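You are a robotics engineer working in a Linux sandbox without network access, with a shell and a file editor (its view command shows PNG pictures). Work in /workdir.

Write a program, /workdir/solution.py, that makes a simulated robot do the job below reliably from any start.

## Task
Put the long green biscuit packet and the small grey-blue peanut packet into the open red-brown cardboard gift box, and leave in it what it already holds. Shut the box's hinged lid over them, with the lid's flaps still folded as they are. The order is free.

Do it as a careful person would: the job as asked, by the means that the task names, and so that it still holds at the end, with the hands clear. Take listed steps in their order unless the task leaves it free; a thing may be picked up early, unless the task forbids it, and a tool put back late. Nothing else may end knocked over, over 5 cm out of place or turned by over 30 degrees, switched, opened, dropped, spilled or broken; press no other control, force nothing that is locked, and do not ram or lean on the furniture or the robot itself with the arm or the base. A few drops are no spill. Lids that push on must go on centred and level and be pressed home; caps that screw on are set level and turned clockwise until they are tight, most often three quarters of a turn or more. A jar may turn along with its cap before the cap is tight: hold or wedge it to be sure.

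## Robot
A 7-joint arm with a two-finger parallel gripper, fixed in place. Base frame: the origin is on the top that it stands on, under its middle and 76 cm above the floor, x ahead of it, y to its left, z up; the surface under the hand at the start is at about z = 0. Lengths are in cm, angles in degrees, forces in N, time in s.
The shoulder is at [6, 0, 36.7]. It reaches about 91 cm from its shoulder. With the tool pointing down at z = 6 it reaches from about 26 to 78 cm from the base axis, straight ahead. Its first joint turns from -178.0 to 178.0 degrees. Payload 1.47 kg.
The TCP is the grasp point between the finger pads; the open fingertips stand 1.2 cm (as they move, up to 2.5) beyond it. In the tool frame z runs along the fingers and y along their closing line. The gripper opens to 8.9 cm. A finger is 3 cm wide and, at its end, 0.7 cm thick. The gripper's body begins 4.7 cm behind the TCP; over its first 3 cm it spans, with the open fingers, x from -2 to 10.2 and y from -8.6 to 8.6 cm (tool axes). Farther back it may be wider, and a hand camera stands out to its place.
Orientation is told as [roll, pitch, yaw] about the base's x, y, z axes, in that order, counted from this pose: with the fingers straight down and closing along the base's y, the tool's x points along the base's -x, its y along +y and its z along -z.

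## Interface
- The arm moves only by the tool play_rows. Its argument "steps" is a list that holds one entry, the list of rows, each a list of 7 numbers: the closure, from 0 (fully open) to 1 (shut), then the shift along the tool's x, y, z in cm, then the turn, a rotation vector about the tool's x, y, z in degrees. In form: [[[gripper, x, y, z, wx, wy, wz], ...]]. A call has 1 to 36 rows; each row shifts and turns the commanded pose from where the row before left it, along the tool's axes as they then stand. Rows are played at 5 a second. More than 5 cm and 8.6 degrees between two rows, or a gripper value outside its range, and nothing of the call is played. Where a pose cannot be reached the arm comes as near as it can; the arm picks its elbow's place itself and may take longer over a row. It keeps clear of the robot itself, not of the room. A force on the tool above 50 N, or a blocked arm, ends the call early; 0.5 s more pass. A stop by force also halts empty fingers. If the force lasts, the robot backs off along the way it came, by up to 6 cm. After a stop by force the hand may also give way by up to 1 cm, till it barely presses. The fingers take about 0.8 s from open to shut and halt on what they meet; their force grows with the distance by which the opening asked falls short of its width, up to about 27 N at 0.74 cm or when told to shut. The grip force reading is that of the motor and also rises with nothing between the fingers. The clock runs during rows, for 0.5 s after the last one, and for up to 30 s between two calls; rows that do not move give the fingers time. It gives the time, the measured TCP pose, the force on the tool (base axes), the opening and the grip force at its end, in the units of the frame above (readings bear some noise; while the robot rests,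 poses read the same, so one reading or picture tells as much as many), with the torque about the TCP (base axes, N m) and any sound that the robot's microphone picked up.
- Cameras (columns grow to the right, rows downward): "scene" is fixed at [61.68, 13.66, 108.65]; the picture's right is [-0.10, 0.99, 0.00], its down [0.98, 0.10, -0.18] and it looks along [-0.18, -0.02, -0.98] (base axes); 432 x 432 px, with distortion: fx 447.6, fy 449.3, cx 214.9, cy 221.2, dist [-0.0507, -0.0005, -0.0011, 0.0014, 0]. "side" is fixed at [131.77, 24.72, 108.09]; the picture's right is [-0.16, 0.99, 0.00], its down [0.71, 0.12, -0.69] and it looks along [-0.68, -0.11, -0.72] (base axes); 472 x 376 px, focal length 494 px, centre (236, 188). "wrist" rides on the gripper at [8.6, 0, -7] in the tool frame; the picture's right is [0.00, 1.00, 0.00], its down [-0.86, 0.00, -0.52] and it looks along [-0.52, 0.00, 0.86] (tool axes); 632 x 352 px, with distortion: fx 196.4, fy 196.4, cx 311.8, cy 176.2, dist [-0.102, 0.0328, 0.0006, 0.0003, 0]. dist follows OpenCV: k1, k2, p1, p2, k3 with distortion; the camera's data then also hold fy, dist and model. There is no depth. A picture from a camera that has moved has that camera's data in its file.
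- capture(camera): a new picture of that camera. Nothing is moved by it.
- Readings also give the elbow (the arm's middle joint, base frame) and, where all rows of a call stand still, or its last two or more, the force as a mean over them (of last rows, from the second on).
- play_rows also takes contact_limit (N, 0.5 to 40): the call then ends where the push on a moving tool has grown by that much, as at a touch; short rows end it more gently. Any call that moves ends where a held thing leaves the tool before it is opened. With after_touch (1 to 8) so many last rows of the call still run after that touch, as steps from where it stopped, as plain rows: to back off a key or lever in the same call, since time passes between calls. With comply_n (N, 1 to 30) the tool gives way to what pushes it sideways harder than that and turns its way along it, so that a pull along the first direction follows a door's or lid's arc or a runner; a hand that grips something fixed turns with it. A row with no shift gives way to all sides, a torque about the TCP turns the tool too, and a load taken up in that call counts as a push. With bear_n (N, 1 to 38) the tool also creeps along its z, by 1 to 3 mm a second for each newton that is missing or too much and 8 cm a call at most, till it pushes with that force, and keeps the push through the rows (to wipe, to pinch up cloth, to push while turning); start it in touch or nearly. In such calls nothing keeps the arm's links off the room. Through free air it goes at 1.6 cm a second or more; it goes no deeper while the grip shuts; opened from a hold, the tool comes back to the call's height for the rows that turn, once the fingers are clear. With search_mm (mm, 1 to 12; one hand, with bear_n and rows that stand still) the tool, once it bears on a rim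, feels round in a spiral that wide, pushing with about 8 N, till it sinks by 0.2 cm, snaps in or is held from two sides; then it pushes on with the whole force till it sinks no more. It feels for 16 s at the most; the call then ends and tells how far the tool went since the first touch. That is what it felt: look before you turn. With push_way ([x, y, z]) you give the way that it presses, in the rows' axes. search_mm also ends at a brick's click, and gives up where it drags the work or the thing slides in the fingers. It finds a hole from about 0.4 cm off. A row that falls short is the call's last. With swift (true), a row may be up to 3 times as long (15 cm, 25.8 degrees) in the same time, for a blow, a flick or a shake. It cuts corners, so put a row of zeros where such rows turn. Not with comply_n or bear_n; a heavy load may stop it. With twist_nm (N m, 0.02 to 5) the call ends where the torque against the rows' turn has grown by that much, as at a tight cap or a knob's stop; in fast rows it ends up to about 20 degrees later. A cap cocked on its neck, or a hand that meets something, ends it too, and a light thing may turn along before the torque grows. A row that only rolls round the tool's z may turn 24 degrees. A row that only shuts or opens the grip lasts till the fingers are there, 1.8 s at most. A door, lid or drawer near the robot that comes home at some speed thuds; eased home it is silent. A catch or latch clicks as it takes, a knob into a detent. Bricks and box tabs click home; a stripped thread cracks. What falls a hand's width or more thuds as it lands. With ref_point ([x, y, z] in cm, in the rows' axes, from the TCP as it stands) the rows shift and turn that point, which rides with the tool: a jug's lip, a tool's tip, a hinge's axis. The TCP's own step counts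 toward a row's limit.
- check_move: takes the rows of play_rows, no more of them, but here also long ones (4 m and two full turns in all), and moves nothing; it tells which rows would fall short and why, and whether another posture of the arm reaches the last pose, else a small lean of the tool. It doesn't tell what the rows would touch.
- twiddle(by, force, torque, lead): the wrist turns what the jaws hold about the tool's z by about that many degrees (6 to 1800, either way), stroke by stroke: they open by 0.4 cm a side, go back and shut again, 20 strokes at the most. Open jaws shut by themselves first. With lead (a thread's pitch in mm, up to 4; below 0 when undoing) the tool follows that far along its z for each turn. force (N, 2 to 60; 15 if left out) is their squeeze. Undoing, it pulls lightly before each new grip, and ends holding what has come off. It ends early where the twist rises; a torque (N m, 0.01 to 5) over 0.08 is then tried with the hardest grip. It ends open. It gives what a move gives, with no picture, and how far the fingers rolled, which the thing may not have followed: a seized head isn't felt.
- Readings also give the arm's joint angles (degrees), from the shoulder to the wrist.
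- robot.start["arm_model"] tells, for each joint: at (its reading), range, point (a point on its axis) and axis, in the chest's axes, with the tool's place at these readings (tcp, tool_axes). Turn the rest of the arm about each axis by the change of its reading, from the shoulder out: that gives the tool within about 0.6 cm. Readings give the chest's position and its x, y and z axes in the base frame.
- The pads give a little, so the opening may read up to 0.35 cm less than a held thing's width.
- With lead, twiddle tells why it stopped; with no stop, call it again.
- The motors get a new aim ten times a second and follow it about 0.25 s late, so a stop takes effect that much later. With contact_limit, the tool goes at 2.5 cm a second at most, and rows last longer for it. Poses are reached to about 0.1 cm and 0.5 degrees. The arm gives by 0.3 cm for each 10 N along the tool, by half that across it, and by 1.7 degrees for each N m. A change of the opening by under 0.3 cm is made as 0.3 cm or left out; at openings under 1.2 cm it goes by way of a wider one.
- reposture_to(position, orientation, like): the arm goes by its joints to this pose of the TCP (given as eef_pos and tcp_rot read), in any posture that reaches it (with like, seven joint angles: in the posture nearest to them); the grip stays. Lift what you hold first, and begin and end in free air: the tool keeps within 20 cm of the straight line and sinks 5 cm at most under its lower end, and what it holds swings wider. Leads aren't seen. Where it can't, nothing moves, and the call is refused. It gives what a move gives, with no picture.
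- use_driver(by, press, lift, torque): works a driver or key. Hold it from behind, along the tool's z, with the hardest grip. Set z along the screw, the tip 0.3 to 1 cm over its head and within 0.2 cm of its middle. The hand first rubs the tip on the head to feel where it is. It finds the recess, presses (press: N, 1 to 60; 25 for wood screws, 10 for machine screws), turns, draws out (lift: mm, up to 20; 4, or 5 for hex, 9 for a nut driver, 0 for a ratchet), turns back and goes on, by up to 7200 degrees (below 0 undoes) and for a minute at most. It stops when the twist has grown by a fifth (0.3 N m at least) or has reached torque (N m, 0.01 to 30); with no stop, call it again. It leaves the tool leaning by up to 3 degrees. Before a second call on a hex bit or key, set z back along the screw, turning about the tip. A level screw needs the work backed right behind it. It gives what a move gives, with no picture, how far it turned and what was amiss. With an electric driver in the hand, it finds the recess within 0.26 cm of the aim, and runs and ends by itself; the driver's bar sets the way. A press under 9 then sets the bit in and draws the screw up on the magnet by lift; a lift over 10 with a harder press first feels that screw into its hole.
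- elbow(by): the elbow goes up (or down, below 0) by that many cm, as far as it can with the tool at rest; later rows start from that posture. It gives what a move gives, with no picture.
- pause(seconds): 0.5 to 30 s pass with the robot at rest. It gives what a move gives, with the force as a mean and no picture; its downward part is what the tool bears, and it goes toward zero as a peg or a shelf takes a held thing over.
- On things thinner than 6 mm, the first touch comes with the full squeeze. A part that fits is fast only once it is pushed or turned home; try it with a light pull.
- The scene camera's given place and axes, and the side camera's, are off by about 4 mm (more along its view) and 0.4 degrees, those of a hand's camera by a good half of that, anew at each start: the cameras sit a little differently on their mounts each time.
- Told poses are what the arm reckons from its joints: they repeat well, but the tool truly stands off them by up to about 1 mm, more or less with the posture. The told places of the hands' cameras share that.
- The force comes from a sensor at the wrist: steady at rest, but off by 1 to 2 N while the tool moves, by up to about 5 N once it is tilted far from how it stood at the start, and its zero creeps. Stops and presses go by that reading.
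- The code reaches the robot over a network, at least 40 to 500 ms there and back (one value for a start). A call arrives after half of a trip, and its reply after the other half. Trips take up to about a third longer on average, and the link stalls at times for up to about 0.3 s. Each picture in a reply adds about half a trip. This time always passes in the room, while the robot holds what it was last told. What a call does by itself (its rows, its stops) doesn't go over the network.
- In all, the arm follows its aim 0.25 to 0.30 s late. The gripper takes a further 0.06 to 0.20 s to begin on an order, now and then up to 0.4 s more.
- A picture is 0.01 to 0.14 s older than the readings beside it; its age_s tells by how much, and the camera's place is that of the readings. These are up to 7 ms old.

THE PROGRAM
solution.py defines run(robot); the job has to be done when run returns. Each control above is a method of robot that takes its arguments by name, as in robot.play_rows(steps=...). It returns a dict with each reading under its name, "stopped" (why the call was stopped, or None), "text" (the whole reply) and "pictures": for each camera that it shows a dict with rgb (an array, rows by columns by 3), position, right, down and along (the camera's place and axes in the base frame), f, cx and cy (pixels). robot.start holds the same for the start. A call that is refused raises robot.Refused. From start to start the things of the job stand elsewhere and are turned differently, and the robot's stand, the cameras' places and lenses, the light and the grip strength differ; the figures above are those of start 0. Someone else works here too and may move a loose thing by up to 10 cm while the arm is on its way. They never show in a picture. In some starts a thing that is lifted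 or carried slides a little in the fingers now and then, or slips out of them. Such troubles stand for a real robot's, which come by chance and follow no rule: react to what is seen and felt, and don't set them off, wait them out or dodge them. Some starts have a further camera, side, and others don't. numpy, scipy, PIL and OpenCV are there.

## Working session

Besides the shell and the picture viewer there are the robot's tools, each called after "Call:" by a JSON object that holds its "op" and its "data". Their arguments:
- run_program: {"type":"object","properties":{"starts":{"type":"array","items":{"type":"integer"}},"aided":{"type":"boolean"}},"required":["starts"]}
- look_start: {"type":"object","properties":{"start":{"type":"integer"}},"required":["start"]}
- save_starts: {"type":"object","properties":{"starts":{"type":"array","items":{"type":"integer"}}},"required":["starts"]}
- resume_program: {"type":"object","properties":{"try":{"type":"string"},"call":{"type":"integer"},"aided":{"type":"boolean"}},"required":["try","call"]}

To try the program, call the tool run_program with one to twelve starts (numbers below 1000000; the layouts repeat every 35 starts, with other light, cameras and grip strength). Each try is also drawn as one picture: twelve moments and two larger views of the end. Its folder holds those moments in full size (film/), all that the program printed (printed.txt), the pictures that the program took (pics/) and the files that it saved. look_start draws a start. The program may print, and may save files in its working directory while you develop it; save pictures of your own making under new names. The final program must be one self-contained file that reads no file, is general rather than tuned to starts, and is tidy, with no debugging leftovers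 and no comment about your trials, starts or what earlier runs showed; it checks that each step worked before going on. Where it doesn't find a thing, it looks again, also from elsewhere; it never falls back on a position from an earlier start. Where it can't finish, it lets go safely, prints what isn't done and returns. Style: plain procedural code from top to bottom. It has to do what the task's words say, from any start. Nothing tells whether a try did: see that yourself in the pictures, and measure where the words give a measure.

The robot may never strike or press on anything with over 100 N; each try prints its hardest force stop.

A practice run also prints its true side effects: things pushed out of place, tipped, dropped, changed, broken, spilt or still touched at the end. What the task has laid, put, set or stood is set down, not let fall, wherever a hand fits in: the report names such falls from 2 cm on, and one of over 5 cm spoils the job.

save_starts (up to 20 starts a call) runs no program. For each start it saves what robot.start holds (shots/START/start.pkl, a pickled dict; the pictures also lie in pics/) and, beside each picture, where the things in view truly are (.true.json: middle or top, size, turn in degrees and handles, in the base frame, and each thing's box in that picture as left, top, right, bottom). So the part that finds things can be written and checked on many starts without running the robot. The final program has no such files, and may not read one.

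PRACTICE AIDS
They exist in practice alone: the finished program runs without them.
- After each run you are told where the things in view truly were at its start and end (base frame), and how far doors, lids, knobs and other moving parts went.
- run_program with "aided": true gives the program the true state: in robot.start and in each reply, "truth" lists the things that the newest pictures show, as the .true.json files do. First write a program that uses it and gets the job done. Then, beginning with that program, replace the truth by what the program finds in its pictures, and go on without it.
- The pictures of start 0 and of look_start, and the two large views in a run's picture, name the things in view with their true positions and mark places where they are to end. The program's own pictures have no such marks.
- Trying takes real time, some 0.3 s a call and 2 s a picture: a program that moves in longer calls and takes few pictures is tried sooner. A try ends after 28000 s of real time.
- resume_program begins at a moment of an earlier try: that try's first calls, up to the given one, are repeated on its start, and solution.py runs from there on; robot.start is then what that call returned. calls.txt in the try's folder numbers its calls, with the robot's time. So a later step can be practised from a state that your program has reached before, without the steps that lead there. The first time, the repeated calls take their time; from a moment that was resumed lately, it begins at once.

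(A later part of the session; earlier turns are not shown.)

Call:
{"op": "run_program", "data": {"starts": [285,286,287,288,289,290,291,292,293,294,295,303]}}

```text
start 285: the program ran to its end; ended at 182 s after 80 calls; force stops 0; side effects: none; picture: runs/031_start285/film.png
truly, at the start (base frame, cm): biscuit packet middle [41.3, 48.9, 1.0], turned 53.0 degrees; gift box middle [43.4, 8.5, 3.2], turned -173.0 degrees; peanut packet middle [27.9, 24.3, 1.0], turned -10.0 degrees; box lid middle [44.8, 0.5, 13.0], turned to -10.0 degrees (shut 90.0, open -90.0); box tuck flap middle [44.8, 0.7, 19.7], turned to 102.0 degrees (shut 90.0, open 0.0); box right lid wing middle [35.9, 1.5, 13.0], turned to 88.0 degrees (shut 90.0, open 0.0); box left lid wing middle [53.2, 3.7, 13.0], turned to 88.0 degrees (shut 90.0, open 0.0); wafer bar middle [50.0, 9.4, 2.5], turned -173.0 degrees; handful of shredded paper middle [47.7, 9.1, 0.9], turned -173.0 degrees
truly, at the end (base frame, cm): biscuit packet middle [40.1, 7.9, 1.0]; gift box middle [43.4, 8.5, 3.2], turned -173.0 degrees; peanut packet middle [39.9, 8.9, 2.8]; box lid middle [43.8, 8.5, 6.4], turned to 90.0 degrees (shut 90.0, open -90.0); box tuck flap middle [43.0, 15.0, 5.1], turned to 102.0 degrees (shut 90.0, open 0.0); box right lid wing middle [35.2, 7.0, 4.4], turned to 88.0 degrees (shut 90.0, open 0.0); box left lid wing middle [52.5, 9.2, 4.4], turned to 88.0 degrees (shut 90.0, open 0.0); wafer bar middle [50.0, 9.4, 2.5], turned -173.0 degrees; handful of shredded paper middle [47.7, 9.1, 0.9], turned -173.0 degrees; gift with a red bow middle [33.0, -10.8, 10.0], turned -134.0 degrees; upper blank right front tab middle [57.9, 7.0, 0.2], turned to -0.0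 degrees (shut 90.0, open 0.0); lower blank right front tab middle [58.4, 8.4, 0.1], turned to -0.0 degrees (shut 90.0, open 0.0); maroon gift middle [33.2, -10.7, 3.2], turned -135.0 degrees; upper blank front wall middle [65.7, 15.7, 0.2], turned to 0.0 degrees (shut 90.0, open 0.0); lower blank front wall middle [66.6, 16.9, 0.1], turned to 0.0 degrees (shut 90.0, open 0.0); lower blank right wall middle [65.8, 1.4, 0.1], turned to 0.0 degrees (shut 90.0, open 0.0)
truly, parts that move: box lid turns from 90 (shut) to -90 (open) degrees: -10 at the start, -10 to 90 on the way, 90 at the end; box tuck flap turns from 90 (shut) to 0 (open) degrees: 102 at the start, 102 to 102 on the way, 102 at the end; box right lid wing turns from 90 (shut) to 0 (open) degrees: 88 at the start, 88 to 88 on the way, 88 at the end; box left lid wing turns from 90 (shut) to 0 (open) degrees: 88 at the start, 88 to 88 on the way, 88 at the end; upper blank right front tab turns from 90 (shut) to 0 (open) degrees: -0 at the start, -0 to -0 on the way, -0 at the end; lower blank right front tab turns from 90 (shut) to 0 (open) degrees: -0 at the start, -0 to -0 on the way, -0 at the end; tape roll turns from 0 (shut) to 360 (open) degrees: -0 at the start, -0 to -0 on the way, -0 at the end; upper blank front wall turns from 90 (shut) to 0 (open) degrees: 0 at the start, 0 to 0 on the way, 0 at the end
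Done: both packets are in the box and its lid is shut.

start 286: the program ran to its end; ended at 216 s after 81 calls; force stops 0; side effects: none; picture: runs/031_start286/film.png
truly, at the start (base frame, cm): biscuit packet middle [52.8, 53.3, 1.0], turned -77.0 degrees; gift box middle [59.2, 32.1, 3.2], turned 47.0 degrees; peanut packet middle [28.9, 34.2, 1.0], turned 117.0 degrees; box lid middle [52.9, 37.2, 13.0], turned to -10.0 degrees (shut 90.0, open -90.0); box tuck flap middle [53.0, 37.1, 19.7], turned to 102.0 degrees (shut 90.0, open 0.0); box left lid wing middle [48.6, 29.5, 13.0], turned to 88.0 degrees (shut 90.0, open 0.0)
truly, at the end (base frame, cm): biscuit packet middle [60.8, 34.5, 1.0]; gift box middle [59.2, 32.1, 3.2], turned 47.0 degrees; peanut packet middle [61.7, 34.2, 2.8]; box lid middle [58.8, 31.8, 6.4], turned to 90.0 degrees (shut 90.0, open -90.0); box left lid wing middle [52.7, 25.7, 4.4], turned to 88.0 degrees (shut 90.0, open 0.0); box right lid wing middle [64.4, 38.5, 4.4], turned to 88.0 degrees (shut 90.0, open 0.0); box tuck flap middle [63.7, 27.4, 5.1], turned to 102.0 degrees (shut 90.0, open 0.0); wafer bar middle [54.6, 27.1, 2.5], turned 47.0 degrees; handful of shredded paper middle [56.2, 28.8, 0.9], turned 47.0 degrees; upper blank left front tab middle [69.6, 21.2, 0.2], turned to 0.0 degrees (shut 90.0, open 0.0); lower blank left front tab middle [70.7, 22.1, 0.1], turned to 0.0 degrees (shut 90.0, open 0.0); lower blank front wall middle [63.0, 13.3, 0.1], turned to 0.0 degrees (shut 90.0, open 0.0); upper blank front wall middle [62.2, 12.2, 0.2], turned to 0.0 degrees (shut 90.0, open 0.0); lower blank right front tab middle [54.9, 4.9, 0.1], turned to -0.0 degrees (shut 90.0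, open 0.0); upper blank left wall middle [77.5, 14.7, 0.2], turned to 0.0 degrees (shut 90.0, open 0.0); lower blank left wall middle [78.4, 15.4, 0.1], turned to 0.0 degrees (shut 90.0, open 0.0)
truly, parts that move: box lid turns from 90 (shut) to -90 (open) degrees: -10 at the start, -10 to 90 on the way, 90 at the end; box tuck flap turns from 90 (shut) to 0 (open) degrees: 102 at the start, 102 to 102 on the way, 102 at the end; box left lid wing turns from 90 (shut) to 0 (open) degrees: 88 at the start, 88 to 88 on the way, 88 at the end; box right lid wing turns from 90 (shut) to 0 (open) degrees: 88 at the start, 88 to 88 on the way, 88 at the end; upper blank left front tab turns from 90 (shut) to 0 (open) degrees: 0 at the start, 0 to 0 on the way, 0 at the end; lower blank left front tab turns from 90 (shut) to 0 (open) degrees: 0 at the start, 0 to 0 on the way, 0 at the end; lower blank front wall turns from 90 (shut) to 0 (open) degrees: 0 at the start, 0 to 0 on the way, 0 at the end; upper blank front wall turns from 90 (shut) to 0 (open) degrees: 0 at the start, 0 to 0 on the way, 0 at the end
Done: both packets are in the box and its lid is shut.

start 287: the program ran to its end; ended at 253 s after 95 calls; force stops 0; side effects: none; picture: runs/031_start287/film.png
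truly, at the start (base frame, cm): biscuit packet middle [63.4, 58.1, 1.0], turned -68.0 degrees; gift box middle [47.6, 31.8, 3.2], turned 60.0 degrees; peanut packet middle [28.4, 25.2, 1.0], turned -94.0 degrees; box lid middle [40.4, 35.5, 13.0], turned to -10.0 degrees (shut 90.0, open -90.0); box left lid wing middle [37.9, 27.0, 13.0], turned to 88.0 degrees (shut 90.0, open 0.0); box tuck flap middle [40.5, 35.5, 19.7], turned to 102.0 degrees (shut 90.0, open 0.0); gift with a red bow middle [29.5, -14.3, 10.0], turned -134.0 degrees; wafer bar middle [44.3, 26.0, 2.5], turned 60.0 degrees; box right lid wing middle [46.6, 42.0, 13.0], turned to 88.0 degrees (shut 90.0, open 0.0)
truly, at the end (base frame, cm): gift box middle [47.7, 31.8, 3.2], turned 60.0 degrees; peanut packet middle [49.0, 32.9, 2.7]; box lid middle [47.4, 31.5, 6.4], turned to 90.0 degrees (shut 90.0, open -90.0); box right lid wing middle [51.4, 39.2, 4.4], turned to 88.0 degrees (shut 90.0, open 0.0); box left lid wing middle [42.7, 24.2, 4.4], turned to 88.0 degrees (shut 90.0, open 0.0); box tuck flap middle [53.1, 28.2, 5.1], turned to 102.0 degrees (shut 90.0, open 0.0); lower blank front wall middle [63.0, 13.3, 0.1], turned to 0.0 degrees (shut 90.0, open 0.0); upper blank front wall middle [62.2, 12.2, 0.2], turned to 0.0 degrees (shut 90.0, open 0.0); upper blank left front tab middle [69.6, 21.2, 0.2], turned to 0.0 degrees (shut 90.0, open 0.0); lower blank left front tab middle [70.7, 22.1, 0.1], turned to 0.0 degrees (shut 90.0, open 0.0); lower blank right front tab middle [54.9, 4.9, 0.1], turned to -0.0 degrees (shut 90.0, open 0.0); upper blank right front tab middle [54.3, 3.5, 0.2], turned to -0.0 degrees (shut 90.0, open 0.0)
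truly, parts that move: box lid turns from 90 (shut) to -90 (open) degrees: -10 at the start, -10 to 90 on the way, 90 at the end; box left lid wing turns from 90 (shut) to 0 (open) degrees: 88 at the start, 88 to 88 on the way, 88 at the end; box tuck flap turns from 90 (shut) to 0 (open) degrees: 102 at the start, 102 to 102 on the way, 102 at the end; box right lid wing turns from 90 (shut) to 0 (open) degrees: 88 at the start, 88 to 88 on the way, 88 at the end; lower blank front wall turns from 90 (shut) to 0 (open) degrees: 0 at the start, 0 to 0 on the way, 0 at the end; upper blank front wall turns from 90 (shut) to 0 (open) degrees: 0 at the start, 0 to 0 on the way, 0 at the end; upper blank left front tab turns from 90 (shut) to 0 (open) degrees: 0 at the start, 0 to 0 on the way, 0 at the end; lower blank left front tab turns from 90 (shut) to 0 (open) degrees: 0 at the start, 0 to 0 on the way, 0 at the end
Done: both packets are in the box and its lid is shut.

start 288: the program ran to its end; ended at 176 s after 80 calls; force stops 0; side effects: none; picture: runs/031_start288/film.png
truly, at the start (base frame, cm): biscuit packet middle [68.2, -9.4, 1.0], turned -72.0 degrees; gift box middle [44.7, -11.5, 3.2], turned -44.0 degrees; peanut packet middle [24.1, 5.7, 1.0], turned 103.0 degrees; box lid middle [50.0, -5.4, 13.0], turned to -10.0 degrees (shut 90.0, open -90.0); box tuck flap middle [49.9, -5.5, 19.7], turned to 102.0 degrees (shut 90.0, open 0.0); box right lid wing middle [54.9, -12.9, 13.0], turned to 88.0 degrees (shut 90.0, open 0.0); gift with a red bow middle [10.7, -31.0, 10.0], turned -179.0 degrees; upper blank right front tab middle [40.9, -36.0, 0.2], turned to -0.0 degrees (shut 90.0, open 0.0); lower blank right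 front tab middle [42.3, -35.4, 0.1], turned to -0.0 degrees (shut 90.0, open 0.0); box left lid wing middle [42.3, -0.8, 13.0], turned to 88.0 degrees (shut 90.0, open 0.0); tape roll middle [26.0, -55.2, 7.8], turned to -0.0 degrees (shut 0.0, open 360.0); upper blank right wall middle [41.4, -46.2, 0.2], turned to 0.0 degrees (shut 90.0, open 0.0); lower blank right wall middle [42.5, -45.6, 0.1], turned to 0.0 degrees (shut 90.0, open 0.0); tape dispenser middle [26.5, -51.4, 4.5], turned 172.0 degrees; upper blank front wall middle [52.6, -35.4, 0.2], turned to 0.0 degrees (shut 90.0, open 0.0); lower blank front wall middle [54.0, -35.2, 0.1], turned to 0.0 degrees (shut 90.0, open 0.0)
truly, at the end (base frame, cm): biscuit packet middle [47.2, -13.6, 1.0]; gift box middle [44.7, -11.5, 3.2], turned -44.0 degrees; peanut packet middle [46.4, -14.6, 2.8]; box lid middle [44.5, -11.2, 6.4], turned to 90.0 degrees (shut 90.0, open -90.0); box left lid wing middle [38.4, -4.9, 4.4], turned to 88.0 degrees (shut 90.0, open 0.0); box tuck flap middle [39.9, -15.9, 5.1], turned to 102.0 degrees (shut 90.0, open 0.0); wafer bar middle [39.8, -6.9, 2.5], turned -44.0 degrees; box right lid wing middle [51.0, -16.9, 4.4], turned to 88.0 degrees (shut 90.0, open 0.0); handful of shredded paper middle [41.5, -8.5, 0.9], turned -44.0 degrees; lower blank right front tab middle [42.3, -35.4, 0.1], turned to -0.0 degrees (shut 90.0, open 0.0); upper blank right front tab middle [40.9, -36.0, 0.2], turned to -0.0 degrees (shut 90.0, open 0.0); upper blank front wall middle [52.6, -35.4, 0.2], turned to 0.0 degrees (shut 90.0, open 0.0); lower blank front wall middle [54.0, -35.2, 0.1], turned to 0.0 degrees (shut 90.0, open 0.0); upper blank left front tab middle [64.2, -34.3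, 0.2], turned to 0.0 degrees (shut 90.0, open 0.0)
truly, parts that move: box lid turns from 90 (shut) to -90 (open) degrees: -10 at the start, -10 to 90 on the way, 90 at the end; box tuck flap turns from 90 (shut) to 0 (open) degrees: 102 at the start, 102 to 102 on the way, 102 at the end; box right lid wing turns from 90 (shut) to 0 (open) degrees: 88 at the start, 88 to 88 on the way, 88 at the end; upper blank right front tab turns from 90 (shut) to 0 (open) degrees: -0 at the start, -0 to -0 on the way, -0 at the end; lower blank right front tab turns from 90 (shut) to 0 (open) degrees: -0 at the start, -0 to -0 on the way, -0 at the end; box left lid wing turns from 90 (shut) to 0 (open) degrees: 88 at the start, 88 to 88 on the way, 88 at the end; tape roll turns from 0 (shut) to 360 (open) degrees: -0 at the start, -0 to -0 on the way, -0 at the end; upper blank right wall turns from 90 (shut) to 0 (open) degrees: 0 at the start, 0 to 0 on the way, 0 at the end
Done: both packets are in the box and its lid is shut.

start 289: the program ran to its end; ended at 250 s after 100 calls; force stops 0; side effects: none; picture: runs/031_start289/film.png
truly, at the start (base frame, cm): biscuit packet middle [80.2, 9.2, 1.0], turned -136.0 degrees; gift box middle [45.9, -12.8, 3.2], turned 76.0 degrees; peanut packet middle [22.3, -7.1, 1.0], turned -24.0 degrees; box lid middle [37.9, -11.3, 13.0], turned to -10.0 degrees (shut 90.0, open -90.0); box left lid wing middle [37.9, -20.2, 13.0], turned to 88.0 degrees (shut 90.0, open 0.0); box tuck flap middle [38.1, -11.3, 19.7], turned to 102.0 degrees (shut 90.0, open 0.0); gift with a red bow middle [20.7, -31.0, 10.0], turned -179.0 degrees; maroon gift middle [20.9, -31.1, 3.2], turned 179.0 degrees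; wafer bar middle [44.3, -19.3, 2.5], turned 76.0 degrees; gift with a pink bow middle [20.5, -50.3, 10.0], turned 179.0 degrees; box right lid wing middle [42.0, -3.3, 13.0], turned to 88.0 degrees (shut 90.0, open 0.0); tape roll middle [36.0, -55.2, 7.8], turned to -0.0 degrees (shut 0.0, open 360.0); tape dispenser middle [36.5, -51.4, 4.5], turned 172.0 degrees; handful of shredded paper middle [44.8, -17.1, 0.9], turned 76.0 degrees; upper blank right front tab middle [50.9, -36.0, 0.2], turned to -0.0 degrees (shut 90.0, open 0.0); lower blank right front tab middle [52.3, -35.4, 0.1], turned to -0.0 degrees (shut 90.0, open 0.0)
truly, at the end (base frame, cm): biscuit packet middle [46.8, -9.7, 1.0]; gift box middle [45.9, -12.8, 3.2], turned 76.0 degrees; peanut packet middle [47.1, -10.2, 2.8]; box lid middle [45.7, -13.2, 6.4], turned to 90.0 degrees (shut 90.0, open -90.0); box right lid wing middle [47.4, -4.7, 4.4], turned to 88.0 degrees (shut 90.0, open 0.0); box tuck flap middle [52.1, -14.8, 5.1], turned to 102.0 degrees (shut 90.0, open 0.0); box left lid wing middle [43.3, -21.5, 4.4], turned to 88.0 degrees (shut 90.0, open 0.0); wafer bar middle [44.3, -19.3, 2.5], turned 76.0 degrees; handful of shredded paper middle [44.9, -17.1, 0.9], turned 76.0 degrees; gift with a red bow middle [20.7, -31.0, 10.0], turned -179.0 degrees; lower blank right front tab middle [52.3, -35.4, 0.1], turned to -0.0 degrees (shut 90.0, open 0.0); upper blank right front tab middle [50.9, -36.0, 0.2], turned to -0.0 degrees (shut 90.0, open 0.0); maroon gift middle [20.9, -31.1, 3.2], turned 179.0 degrees; upper blank front wall middle [62.6, -35.4, 0.2], turned to 0.0 degrees (shut 90.0, open 0.0); lower blank front wall middle [64.0, -35.2, 0.1], turned to 0.0 degrees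 (shut 90.0, open 0.0)
truly, parts that move: box lid turns from 90 (shut) to -90 (open) degrees: -10 at the start, -10 to 90 on the way, 90 at the end; box left lid wing turns from 90 (shut) to 0 (open) degrees: 88 at the start, 88 to 88 on the way, 88 at the end; box tuck flap turns from 90 (shut) to 0 (open) degrees: 102 at the start, 102 to 102 on the way, 102 at the end; box right lid wing turns from 90 (shut) to 0 (open) degrees: 88 at the start, 88 to 88 on the way, 88 at the end; tape roll turns from 0 (shut) to 360 (open) degrees: -0 at the start, -0 to -0 on the way, -0 at the end; upper blank right front tab turns from 90 (shut) to 0 (open) degrees: -0 at the start, -0 to -0 on the way, -0 at the end; lower blank right front tab turns from 90 (shut) to 0 (open) degrees: -0 at the start, -0 to -0 on the way, -0 at the end; upper blank front wall turns from 90 (shut) to 0 (open) degrees: 0 at the start, 0 to 0 on the way, 0 at the end
Done: both packets are in the box and its lid is shut.

start 290: the program ran to its end; ended at 210 s after 82 calls; force stops 0; side effects: none; picture: runs/031_start290/film.png
truly, at the start (base frame, cm): biscuit packet middle [79.0, 7.4, 1.0], turned 6.0 degrees; gift box middle [66.0, -20.8, 3.2], turned -73.0 degrees; peanut packet middle [30.5, 4.4, 1.0], turned -71.0 degrees; box lid middle [73.7, -18.1, 13.0], turned to -10.0 degrees (shut 90.0, open -90.0); gift with a red bow middle [30.7, -31.0, 10.0], turned -179.0 degrees; maroon gift middle [30.9, -31.1, 3.2], turned 180.0 degrees; gift with a pink bow middle [30.5, -50.3, 10.0], turned 179.0 degrees; gift with a pink knot middle [30.7, -50.2, 3.2], turned -180.0 degrees; box tuck flap middle [73.5, -18.1, 19.7], turned to 102.0 degrees (shut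 90.0, open 0.0); box left lid wing middle [69.2, -10.3, 13.0], turned to 88.0 degrees (shut 90.0, open 0.0); tape roll middle [46.0, -55.2, 7.8], turned to -0.0 degrees (shut 0.0, open 360.0); tape dispenser middle [46.5, -51.4, 4.5], turned 172.0 degrees; wafer bar middle [64.1, -14.4, 2.5], turned -73.0 degrees
truly, at the end (base frame, cm): biscuit packet middle [66.5, -24.5, 1.0]; gift box middle [66.0, -20.8, 3.2], turned -73.0 degrees; peanut packet middle [67.4, -21.3, 2.7]; box lid middle [66.0, -20.4, 6.4], turned to 90.0 degrees (shut 90.0, open -90.0); box left lid wing middle [63.9, -11.9, 4.4], turned to 88.0 degrees (shut 90.0, open 0.0); box tuck flap middle [59.7, -22.3, 5.1], turned to 102.0 degrees (shut 90.0, open 0.0); wafer bar middle [64.1, -14.3, 2.5], turned -73.0 degrees; handful of shredded paper middle [64.7, -16.5, 0.9], turned -73.0 degrees; box right lid wing middle [68.9, -28.6, 4.4], turned to 88.0 degrees (shut 90.0, open 0.0); upper blank front wall middle [72.6, -35.4, 0.2], turned to 0.0 degrees (shut 90.0, open 0.0); upper blank right front tab middle [60.9, -35.9, 0.2], turned to -0.0 degrees (shut 90.0, open 0.0); upper blank left front tab middle [84.2, -34.2, 0.2], turned to 0.0 degrees (shut 90.0, open 0.0); lower blank left front tab middle [85.7, -34.4, 0.1], turned to 0.0 degrees (shut 90.0, open 0.0); flat box blank middle [73.3, -45.3, 0.2], turned -176.0 degrees; upper blank right wall middle [61.4, -46.2, 0.2], turned to 0.0 degrees (shut 90.0, open 0.0); gift with a red bow middle [30.7, -31.0, 10.0], turned -179.0 degrees
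truly, parts that move: box lid turns from 90 (shut) to -90 (open) degrees: -10 at the start, -10 to 90 on the way, 90 at the end; box tuck flap turns from 90 (shut) to 0 (open) degrees: 102 at the start, 102 to 102 on the way, 102 at the end; box left lid wing turns from 90 (shut) to 0 (open) degrees: 88 at the start, 88 to 88 on the way, 88 at the end; tape roll turns from 0 (shut) to 360 (open) degrees: -0 at the start, -0 to -0 on the way, -0 at the end; box right lid wing turns from 90 (shut) to 0 (open) degrees: 88 at the start, 88 to 88 on the way, 88 at the end; lower blank right front tab turns from 90 (shut) to 0 (open) degrees: -0 at the start, -0 to -0 on the way, -0 at the end; upper blank right front tab turns from 90 (shut) to 0 (open) degrees: -0 at the start, -0 to -0 on the way, -0 at the end; upper blank front wall turns from 90 (shut) to 0 (open) degrees: 0 at the start, 0 to 0 on the way, 0 at the end
Done: both packets are in the box and its lid is shut.

start 291: the program ran to its end; ended at 198 s after 80 calls; force stops 0; side effects: none; picture: runs/031_start291/film.png
truly, at the start (base frame, cm): biscuit packet middle [41.8, 45.6, 1.0], turned 142.0 degrees; gift box middle [39.9, 9.2, 3.2], turned -42.0 degrees; peanut packet middle [20.3, 26.0, 1.0], turned -29.0 degrees; box lid middle [45.0, 15.5, 13.0], turned to -10.0 degrees (shut 90.0, open -90.0); box tuck flap middle [44.9, 15.4, 19.7], turned to 102.0 degrees (shut 90.0, open 0.0); box left lid wing middle [37.2, 19.8, 13.0], turned to 88.0 degrees (shut 90.0, open 0.0); box right lid wing middle [50.1, 8.1, 13.0], turned to 88.0 degrees (shut 90.0, open 0.0); wafer bar middle [34.9, 13.7, 2.5], turned -42.0 degrees; handful of shredded paper middle [36.6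, 12.2, 0.9], turned -42.0 degrees
truly, at the end (base frame, cm): biscuit packet middle [42.2, 6.6, 1.0]; gift box middle [39.9, 9.2, 3.2], turned -42.0 degrees; peanut packet middle [40.5, 7.2, 2.7]; box lid middle [39.7, 9.6, 6.4], turned to 90.0 degrees (shut 90.0, open -90.0); box left lid wing middle [33.5, 15.7, 4.4], turned to 88.0 degrees (shut 90.0, open 0.0); box tuck flap middle [35.3, 4.7, 5.1], turned to 102.0 degrees (shut 90.0, open 0.0); wafer bar middle [34.9, 13.7, 2.5], turned -42.0 degrees; handful of shredded paper middle [36.6, 12.2, 0.9], turned -42.0 degrees; box right lid wing middle [46.3, 4.0, 4.4], turned to 88.0 degrees (shut 90.0, open 0.0); gift with a red bow middle [29.5, -14.3, 10.0], turned -134.0 degrees; upper blank right front tab middle [54.3, 3.5, 0.2], turned to -0.0 degrees (shut 90.0, open 0.0); lower blank right front tab middle [54.9, 4.9, 0.1], turned to -0.0 degrees (shut 90.0, open 0.0); piece of tape middle [51.7, -13.2, 7.6], turned -142.0 degrees; upper blank front wall middle [62.2, 12.2, 0.2], turned to 0.0 degrees (shut 90.0, open 0.0); maroon gift middle [29.7, -14.3, 3.2], turned -135.0 degrees; lower blank front wall middle [63.0, 13.3, 0.1], turned to 0.0 degrees (shut 90.0, open 0.0)
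truly, parts that move: box lid turns from 90 (shut) to -90 (open) degrees: -10 at the start, -10 to 90 on the way, 90 at the end; box tuck flap turns from 90 (shut) to 0 (open) degrees: 102 at the start, 102 to 102 on the way, 102 at the end; box left lid wing turns from 90 (shut) to 0 (open) degrees: 88 at the start, 88 to 88 on the way, 88 at the end; box right lid wing turns from 90 (shut) to 0 (open) degrees: 88 at the start, 88 to 88 on the way, 88 at the end; upper blank right front tab turns from 90 (shut) to 0 (open) degrees: -0 at the start, -0 to -0 on the way, -0 at the end; lower blank right front tab turns from 90 (shut) to 0 (open) degrees: -0 at the start, -0 to -0 on the way, -0 at the end; upper blank right wall turns from 90 (shut) to 0 (open) degrees: 0 at the start, 0 to 0 on the way, 0 at the end; upper blank front wall turns from 90 (shut) to 0 (open) degrees: 0 at the start, 0 to 0 on the way, 0 at the end
Done: both packets are in the box and its lid is shut.

start 292: the program ran to its end; ended at 194 s after 81 calls; force stops 0; side effects: none; picture: runs/031_start292/film.png
truly, at the start (base frame, cm): biscuit packet middle [42.8, 47.3, 1.0], turned -171.0 degrees; gift box middle [33.1, 17.2, 3.2], turned -140.0 degrees; peanut packet middle [26.4, 39.5, 1.0], turned -104.0 degrees; box lid middle [38.6, 11.2, 13.0], turned to -10.0 degrees (shut 90.0, open -90.0); box tuck flap middle [38.5, 11.3, 19.7], turned to 102.0 degrees (shut 90.0, open 0.0); box right lid wing middle [30.6, 7.3, 13.0], turned to 88.0 degrees (shut 90.0, open 0.0); box left lid wing middle [44.0, 18.4, 13.0], turned to 88.0 degrees (shut 90.0, open 0.0); gift with a red bow middle [36.6, -7.3, 10.0], turned -134.0 degrees; maroon gift middle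 [36.8, -7.2, 3.2], turned -135.0 degrees; gift with a pink bow middle [50.1, -21.1, 10.0], turned -136.0 degrees; wafer bar middle [38.3, 21.5, 2.5], turned -140.0 degrees; handful of shredded paper middle [36.5, 20.0, 0.9], turned -140.0 degrees; tape roll middle [64.5, -13.6, 7.8], turned to -0.0 degrees (shut 0.0, open 360.0)
truly, at the end (base frame, cm): biscuit packet middle [30.9, 14.8, 1.0]; gift box middle [33.1, 17.2, 3.2], turned -140.0 degrees; peanut packet middle [30.8, 14.9, 2.8]; box lid middle [33.5, 17.4, 6.4], turned to 90.0 degrees (shut 90.0, open -90.0); box tuck flap middle [29.3, 22.4, 5.1], turned to 102.0 degrees (shut 90.0, open 0.0); box right lid wing middle [27.1, 11.6, 4.4], turned to 88.0 degrees (shut 90.0, open 0.0); box left lid wing middle [40.4, 22.7, 4.4], turned to 88.0 degrees (shut 90.0, open 0.0); wafer bar middle [38.3, 21.5, 2.5], turned -140.0 degrees; handful of shredded paper middle [36.5, 20.0, 0.9], turned -140.0 degrees; gift with a red bow middle [36.6, -7.3, 10.0], turned -134.0 degrees; maroon gift middle [36.8, -7.2, 3.2], turned -135.0 degrees; upper blank right front tab middle [61.4, 10.5, 0.2], turned to -0.0 degrees (shut 90.0, open 0.0); lower blank right front tab middle [62.0, 12.0, 0.1], turned to -0.0 degrees (shut 90.0, open 0.0)
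truly, parts that move: box lid turns from 90 (shut) to -90 (open) degrees: -10 at the start, -10 to 90 on the way, 90 at the end; box tuck flap turns from 90 (shut) to 0 (open) degrees: 102 at the start, 102 to 102 on the way, 102 at the end; box right lid wing turns from 90 (shut) to 0 (open) degrees: 88 at the start, 88 to 88 on the way, 88 at the end; box left lid wing turns from 90 (shut) to 0 (open) degrees: 88 at the start, 88 to 88 on the way, 88 at the end; tape roll turns from 0 (shut) to 360 (open) degrees: -0 at the start, -0 to -0 on the way, -0 at the end; upper blank right front tab turns from 90 (shut) to 0 (open) degrees: -0 at the start, -0 to -0 on the way, -0 at the end; lower blank right front tab turns from 90 (shut) to 0 (open) degrees: -0 at the start, -0 to -0 on the way, -0 at the end; upper blank front wall turns from 90 (shut) to 0 (open) degrees: 0 at the start, 0 to 0 on the way, 0 at the end
Done: both packets are in the box and its lid is shut.

start 293: the program ran to its end; ended at 230 s after 83 calls; force stops 0; side effects: none; picture: runs/031_start293/film.png
truly, at the start (base frame, cm): biscuit packet middle [57.2, 43.2, 1.0], turned 7.0 degrees; gift box middle [45.3, 21.7, 3.2], turned -73.0 degrees; peanut packet middle [26.0, 33.1, 1.0], turned -134.0 degrees; box lid middle [52.9, 24.6, 13.0], turned to -10.0 degrees (shut 90.0, open -90.0); box tuck flap middle [52.8, 24.5, 19.7], turned to 102.0 degrees (shut 90.0, open 0.0); box right lid wing middle [53.5, 15.7, 13.0], turned to 88.0 degrees (shut 90.0, open 0.0); box left lid wing middle [48.3, 32.2, 13.0], turned to 88.0 degrees (shut 90.0, open 0.0); piece of tape middle [51.7, -13.2, 7.6], turned -142.0 degrees; upper blank right front tab middle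 [54.3, 3.5, 0.2], turned to -0.0 degrees (shut 90.0, open 0.0); lower blank right front tab middle [54.9, 4.9, 0.1], turned to -0.0 degrees (shut 90.0, open 0.0); wafer bar middle [43.3, 28.2, 2.5], turned -73.0 degrees; handful of shredded paper middle [44.0, 26.0, 0.9], turned -73.0 degrees; gift with a red bow middle [29.5, -14.3, 10.0], turned -134.0 degrees; upper blank front wall middle [62.2, 12.2, 0.2], turned to 0.0 degrees (shut 90.0, open 0.0); lower blank front wall middle [63.0, 13.3, 0.1], turned to 0.0 degrees (shut 90.0, open 0.0); lower blank right wall middle [62.3, -2.2, 0.1], turned to 0.0 degrees (shut 90.0, open 0.0)
truly, at the end (base frame, cm): biscuit packet middle [47.0, 18.2, 1.0]; gift box middle [45.3, 21.7, 3.2], turned -73.0 degrees; peanut packet middle [45.8, 20.6, 2.7]; box lid middle [45.3, 22.2, 6.4], turned to 90.0 degrees (shut 90.0, open -90.0); box tuck flap middle [39.0, 20.2, 5.1], turned to 102.0 degrees (shut 90.0, open 0.0); box left lid wing middle [43.0, 30.6, 4.4], turned to 88.0 degrees (shut 90.0, open 0.0); wafer bar middle [43.3, 28.2, 2.5], turned -73.0 degrees; handful of shredded paper middle [44.0, 26.0, 0.9], turned -73.0 degrees; box right lid wing middle [48.2, 14.0, 4.4], turned to 88.0 degrees (shut 90.0, open 0.0); upper blank front wall middle [62.2, 12.2, 0.2], turned to 0.0 degrees (shut 90.0, open 0.0); lower blank right front tab middle [54.9, 4.9, 0.1], turned to -0.0 degrees (shut 90.0, open 0.0); lower blank front wall middle [63.0, 13.3, 0.1], turned to 0.0 degrees (shut 90.0, open 0.0); upper blank right front tab middle [54.3, 3.5, 0.2], turned to -0.0 degrees (shut 90.0, open 0.0); upper blank left front tab middle [69.6, 21.2, 0.2], turned to 0.0 degrees (shut 90.0, open 0.0); lower blank left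 front tab middle [70.7, 22.1, 0.1], turned to 0.0 degrees (shut 90.0, open 0.0); flat box blank middle [69.7, 5.7, 0.2], turned -131.0 degrees
truly, parts that move: box lid turns from 90 (shut) to -90 (open) degrees: -10 at the start, -10 to 90 on the way, 90 at the end; box tuck flap turns from 90 (shut) to 0 (open) degrees: 102 at the start, 102 to 102 on the way, 102 at the end; box right lid wing turns from 90 (shut) to 0 (open) degrees: 88 at the start, 88 to 88 on the way, 88 at the end; box left lid wing turns from 90 (shut) to 0 (open) degrees: 88 at the start, 88 to 88 on the way, 88 at the end; upper blank right front tab turns from 90 (shut) to 0 (open) degrees: -0 at the start, -0 to -0 on the way, -0 at the end; lower blank right front tab turns from 90 (shut) to 0 (open) degrees: -0 at the start, -0 to -0 on the way, -0 at the end; upper blank front wall turns from 90 (shut) to 0 (open) degrees: 0 at the start, 0 to 0 on the way, 0 at the end; lower blank front wall turns from 90 (shut) to 0 (open) degrees: 0 at the start, 0 to 0 on the way, 0 at the end
Done: both packets are in the box and its lid is shut.

start 294: the program ran to its end; ended at 273 s after 94 calls; force stops 0; side effects: none; picture: runs/031_start294/film.png
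truly, at the start (base frame, cm): biscuit packet middle [58.5, 59.6, 1.0], turned -24.0 degrees; gift box middle [58.9, 29.8, 3.2], turned -63.0 degrees; peanut packet middle [23.1, 26.8, 1.0], turned -101.0 degrees; box lid middle [65.9, 33.8, 13.0], turned to -10.0 degrees (shut 90.0, open -90.0); box tuck flap middle [65.8, 33.7, 19.7], turned to 102.0 degrees (shut 90.0, open 0.0); gift with a red bow middle [43.6, -0.2, 10.0], turned -134.0 degrees; box left lid wing middle [60.2, 40.6, 13.0], turned to 88.0 degrees (shut 90.0, open 0.0); box right lid wing middle [68.0, 25.1, 13.0], turned to 88.0 degrees (shut 90.0, open 0.0); wafer bar middle [55.8, 35.8, 2.5], turned -63.0 degrees; maroon gift middle [43.8, -0.1, 3.2], turned -135.0 degrees; handful of shredded paper middle [56.9, 33.7, 0.9], turned -63.0 degrees
truly, at the end (base frame, cm): biscuit packet middle [60.4, 26.7, 1.0]; gift box middle [58.9, 29.8, 3.2], turned -63.0 degrees; peanut packet middle [59.2, 27.6, 2.6]; box lid middle [58.8, 30.2, 6.4], turned to 90.0 degrees (shut 90.0, open -90.0); box tuck flap middle [52.9, 27.2, 5.1], turned to 102.0 degrees (shut 90.0, open 0.0); box left lid wing middle [55.2, 38.1, 4.4], turned to 88.0 degrees (shut 90.0, open 0.0); wafer bar middle [55.8, 35.8, 2.5], turned -63.0 degrees; handful of shredded paper middle [56.9, 33.7, 0.9], turned -63.0 degrees; box right lid wing middle [63.0, 22.6, 4.4], turned to 88.0 degrees (shut 90.0, open 0.0); upper blank right front tab middle [68.5, 17.6, 0.2], turned to -0.0 degrees (shut 90.0, open 0.0); upper blank front wall middle [76.3, 26.3, 0.2], turned to 0.0 degrees (shut 90.0, open 0.0); lower blank front wall middle [77.2, 27.5, 0.1], turned to 0.0 degrees (shut 90.0, open 0.0); gift with a red bow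 middle [43.6, -0.2, 10.0], turned -134.0 degrees; upper blank left front tab middle [83.8, 35.4, 0.2], turned to 0.0 degrees (shut 90.0, open 0.0); lower blank left front tab middle [84.9, 36.3, 0.1], turned to 0.0 degrees (shut 90.0, open 0.0); lower blank right wall middle [76.4, 12.0, 0.1], turned to 0.0 degrees (shut 90.0, open 0.0)
truly, parts that move: box lid turns from 90 (shut) to -90 (open) degrees: -10 at the start, -10 to 90 on the way, 90 at the end; box tuck flap turns from 90 (shut) to 0 (open) degrees: 102 at the start, 102 to 102 on the way, 102 at the end; box left lid wing turns from 90 (shut) to 0 (open) degrees: 88 at the start, 88 to 88 on the way, 88 at the end; box right lid wing turns from 90 (shut) to 0 (open) degrees: 88 at the start, 88 to 88 on the way, 88 at the end; lower blank right front tab turns from 90 (shut) to 0 (open) degrees: -0 at the start, -0 to -0 on the way, -0 at the end; upper blank right front tab turns from 90 (shut) to 0 (open) degrees: -0 at the start, -0 to -0 on the way, -0 at the end; upper blank front wall turns from 90 (shut) to 0 (open) degrees: 0 at the start, 0 to 0 on the way, 0 at the end; lower blank right wall turns from 90 (shut) to 0 (open) degrees: 0 at the start, 0 to 0 on the way, 0 at the end
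Done: both packets are in the box and its lid is shut.

start 295: the program ran to its end; ended at 273 s after 118 calls; force stops 0; side effects: none; picture: runs/031_start295/film.png
truly, at the start (base frame, cm): biscuit packet middle [44.3, 54.5, 1.0], turned 83.0 degrees; gift box middle [43.5, 14.9, 3.2], turned 66.0 degrees; peanut packet middle [25.7, 24.2, 1.0], turned -173.0 degrees; box lid middle [35.9, 17.8, 13.0], turned to -10.0 degrees (shut 90.0, open -90.0); box tuck flap middle [36.1, 17.7, 19.7], turned to 102.0 degrees (shut 90.0, open 0.0); box right lid wing middle [41.3, 24.9, 13.0], turned to 88.0 degrees (shut 90.0, open 0.0); box left lid wing middle [34.3, 9.0, 13.0], turned to 88.0 degrees (shut 90.0, open 0.0); wafer bar middle [40.8, 8.7, 2.5], turned 66.0 degrees; handful of shredded paper middle [41.7, 10.8, 0.9], turned 66.0 degrees
truly, at the end (base frame, cm): biscuit packet middle [44.8, 14.9, 2.1]; gift box middle [43.5, 14.9, 3.2], turned 66.0 degrees; peanut packet middle [44.4, 15.4, 3.8]; box lid middle [35.9, 17.8, 13.0], turned to -10.0 degrees (shut 90.0, open -90.0); handful of shredded paper middle [47.0, -52.9, 6.0], turned -142.0 degrees; handful of shredded paper middle [41.6, -52.6, 2.0], turned -135.0 degrees; handful of shredded paper middle [54.7, -51.8, 9.8], turned -162.0 degrees; rubber stamp middle [16.6, -56.2, 3.8], turned -143.0 degrees; ink pad middle [26.2, -65.7, 0.8], turned -131.0 degrees; handful of shredded paper middle [45.3, -62.5, 2.1], turned -138.0 degrees; handful of shredded paper middle [48.4, -44.3, 2.0], turned -134.0 degrees; gift with a pink bow middle [43.0, -28.1, 10.0], turned -136.0 degrees; handful of shredded paper middle [54.0, -44.0, 6.0], turned -126.0 degrees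; handful of shredded paper middle [55.1, -57.6, 6.0], turned -130.0 degrees; handful of shredded paper middle [52.0, -54.4, 2.0], turned -136.0 degrees; gift with a pink knot middle [43.1, -27.9, 3.2], turned -134.0 degrees
truly, parts that move: box lid turns from 90 (shut) to -90 (open) degrees: -10 at the start, -10 to -10 on the way, -10 at the end; box tuck flap turns from 90 (shut) to 0 (open) degrees: 102 at the start, 102 to 102 on the way, 102 at the end; box right lid wing turns from 90 (shut) to 0 (open) degrees: 88 at the start, 88 to 88 on the way, 88 at the end; box left lid wing turns from 90 (shut) to 0 (open) degrees: 88 at the start, 88 to 88 on the way, 88 at the end; upper blank right front tab turns from 90 (shut) to 0 (open) degrees: -0 at the start, -0 to -0 on the way, -0 at the end; lower blank right front tab turns from 90 (shut) to 0 (open) degrees: -0 at the start, -0 to -0 on the way, -0 at the end; upper blank front wall turns from 90 (shut) to 0 (open) degrees: 0 at the start, 0 to 0 on the way, 0 at the end; lower blank front wall turns from 90 (shut) to 0 (open) degrees: 0 at the start, 0 to 0 on the way, 0 at the end
Not done: the peanut packet could not be put into the box; its lid is left open.

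start 303: the program ran to its end; ended at 270 s after 96 calls; force stops 0; side effects: none; picture: runs/031_start303/film.png
truly, at the start (base frame, cm): biscuit packet middle [85.4, -1.1, 1.0], turned -159.0 degrees; gift box middle [80.7, -19.5, 3.2], turned -89.0 degrees; peanut packet middle [33.8, -4.8, 1.0], turned 151.0 degrees; box lid middle [88.8, -19.0, 13.0], turned to -10.0 degrees (shut 90.0, open -90.0); gift with a red bow middle [30.7, -31.0, 10.0], turned -179.0 degrees; maroon gift middle [30.9, -31.1, 3.2], turned 179.0 degrees; piece of tape middle [47.2, -45.9, 7.6], turned 172.0 degrees; upper blank right front tab middle [60.9, -36.0, 0.2], turned to -0.0 degrees (shut 90.0, open 0.0); lower blank right front tab middle [62.3, -35.4, 0.1], turned to -0.0 degrees (shut 90.0, open 0.0)
truly, at the end (base frame, cm): biscuit packet middle [80.9, -22.9, 1.0]; gift box middle [80.7, -19.5, 3.2], turned -89.0 degrees; peanut packet middle [81.0, -23.5, 2.7]; box lid middle [80.8, -19.1, 6.4], turned to 90.0 degrees (shut 90.0, open -90.0); box tuck flap middle [74.2, -19.2, 5.1], turned to 102.0 degrees (shut 90.0, open 0.0); box left lid wing middle [81.0, -10.4, 4.4], turned to 88.0 degrees (shut 90.0, open 0.0); wafer bar middle [80.6, -12.8, 2.5], turned -89.0 degrees; handful of shredded paper middle [80.6, -15.1, 0.9], turned -89.0 degrees; box right lid wing middle [81.3, -27.8, 4.4], turned to 88.0 degrees (shut 90.0, open 0.0); lower blank front wall middle [74.0, -35.2, 0.1], turned to 0.0 degrees (shut 90.0, open 0.0); upper blank front wall middle [72.6, -35.4, 0.2], turned to 0.0 degrees (shut 90.0, open 0.0); upper blank left front tab middle [84.2, -34.3, 0.2], turned to 0.0 degrees (shut 90.0, open 0.0); lower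 blank left front tab middle [85.7, -34.4, 0.1], turned to 0.0 degrees (shut 90.0, open 0.0); lower blank right front tab middle [62.3, -35.4, 0.1], turned to -0.0 degrees (shut 90.0, open 0.0); upper blank right front tab middle [60.9, -36.0, 0.2], turned to -0.0 degrees (shut 90.0, open 0.0); flat box blank middle [73.3, -45.3, 0.2], turned -176.0 degrees
truly, parts that move: box lid turns from 90 (shut) to -90 (open) degrees: -10 at the start, -10 to 90 on the way, 90 at the end; upper blank right front tab turns from 90 (shut) to 0 (open) degrees: -0 at the start, -0 to -0 on the way, -0 at the end; lower blank right front tab turns from 90 (shut) to 0 (open) degrees: -0 at the start, -0 to -0 on the way, -0 at the end; box tuck flap turns from 90 (shut) to 0 (open) degrees: 102 at the start, 102 to 102 on the way, 102 at the end; box right lid wing turns from 90 (shut) to 0 (open) degrees: 88 at the start, 88 to 88 on the way, 88 at the end; box left lid wing turns from 90 (shut) to 0 (open) degrees: 88 at the start, 88 to 88 on the way, 88 at the end; lower blank front wall turns from 90 (shut) to 0 (open) degrees: 0 at the start, 0 to 0 on the way, 0 at the end; upper blank front wall turns from 90 (shut) to 0 (open) degrees: 0 at the start, 0 to 0 on the way, 0 at the end
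Done: both packets are in the box and its lid is shut.
```

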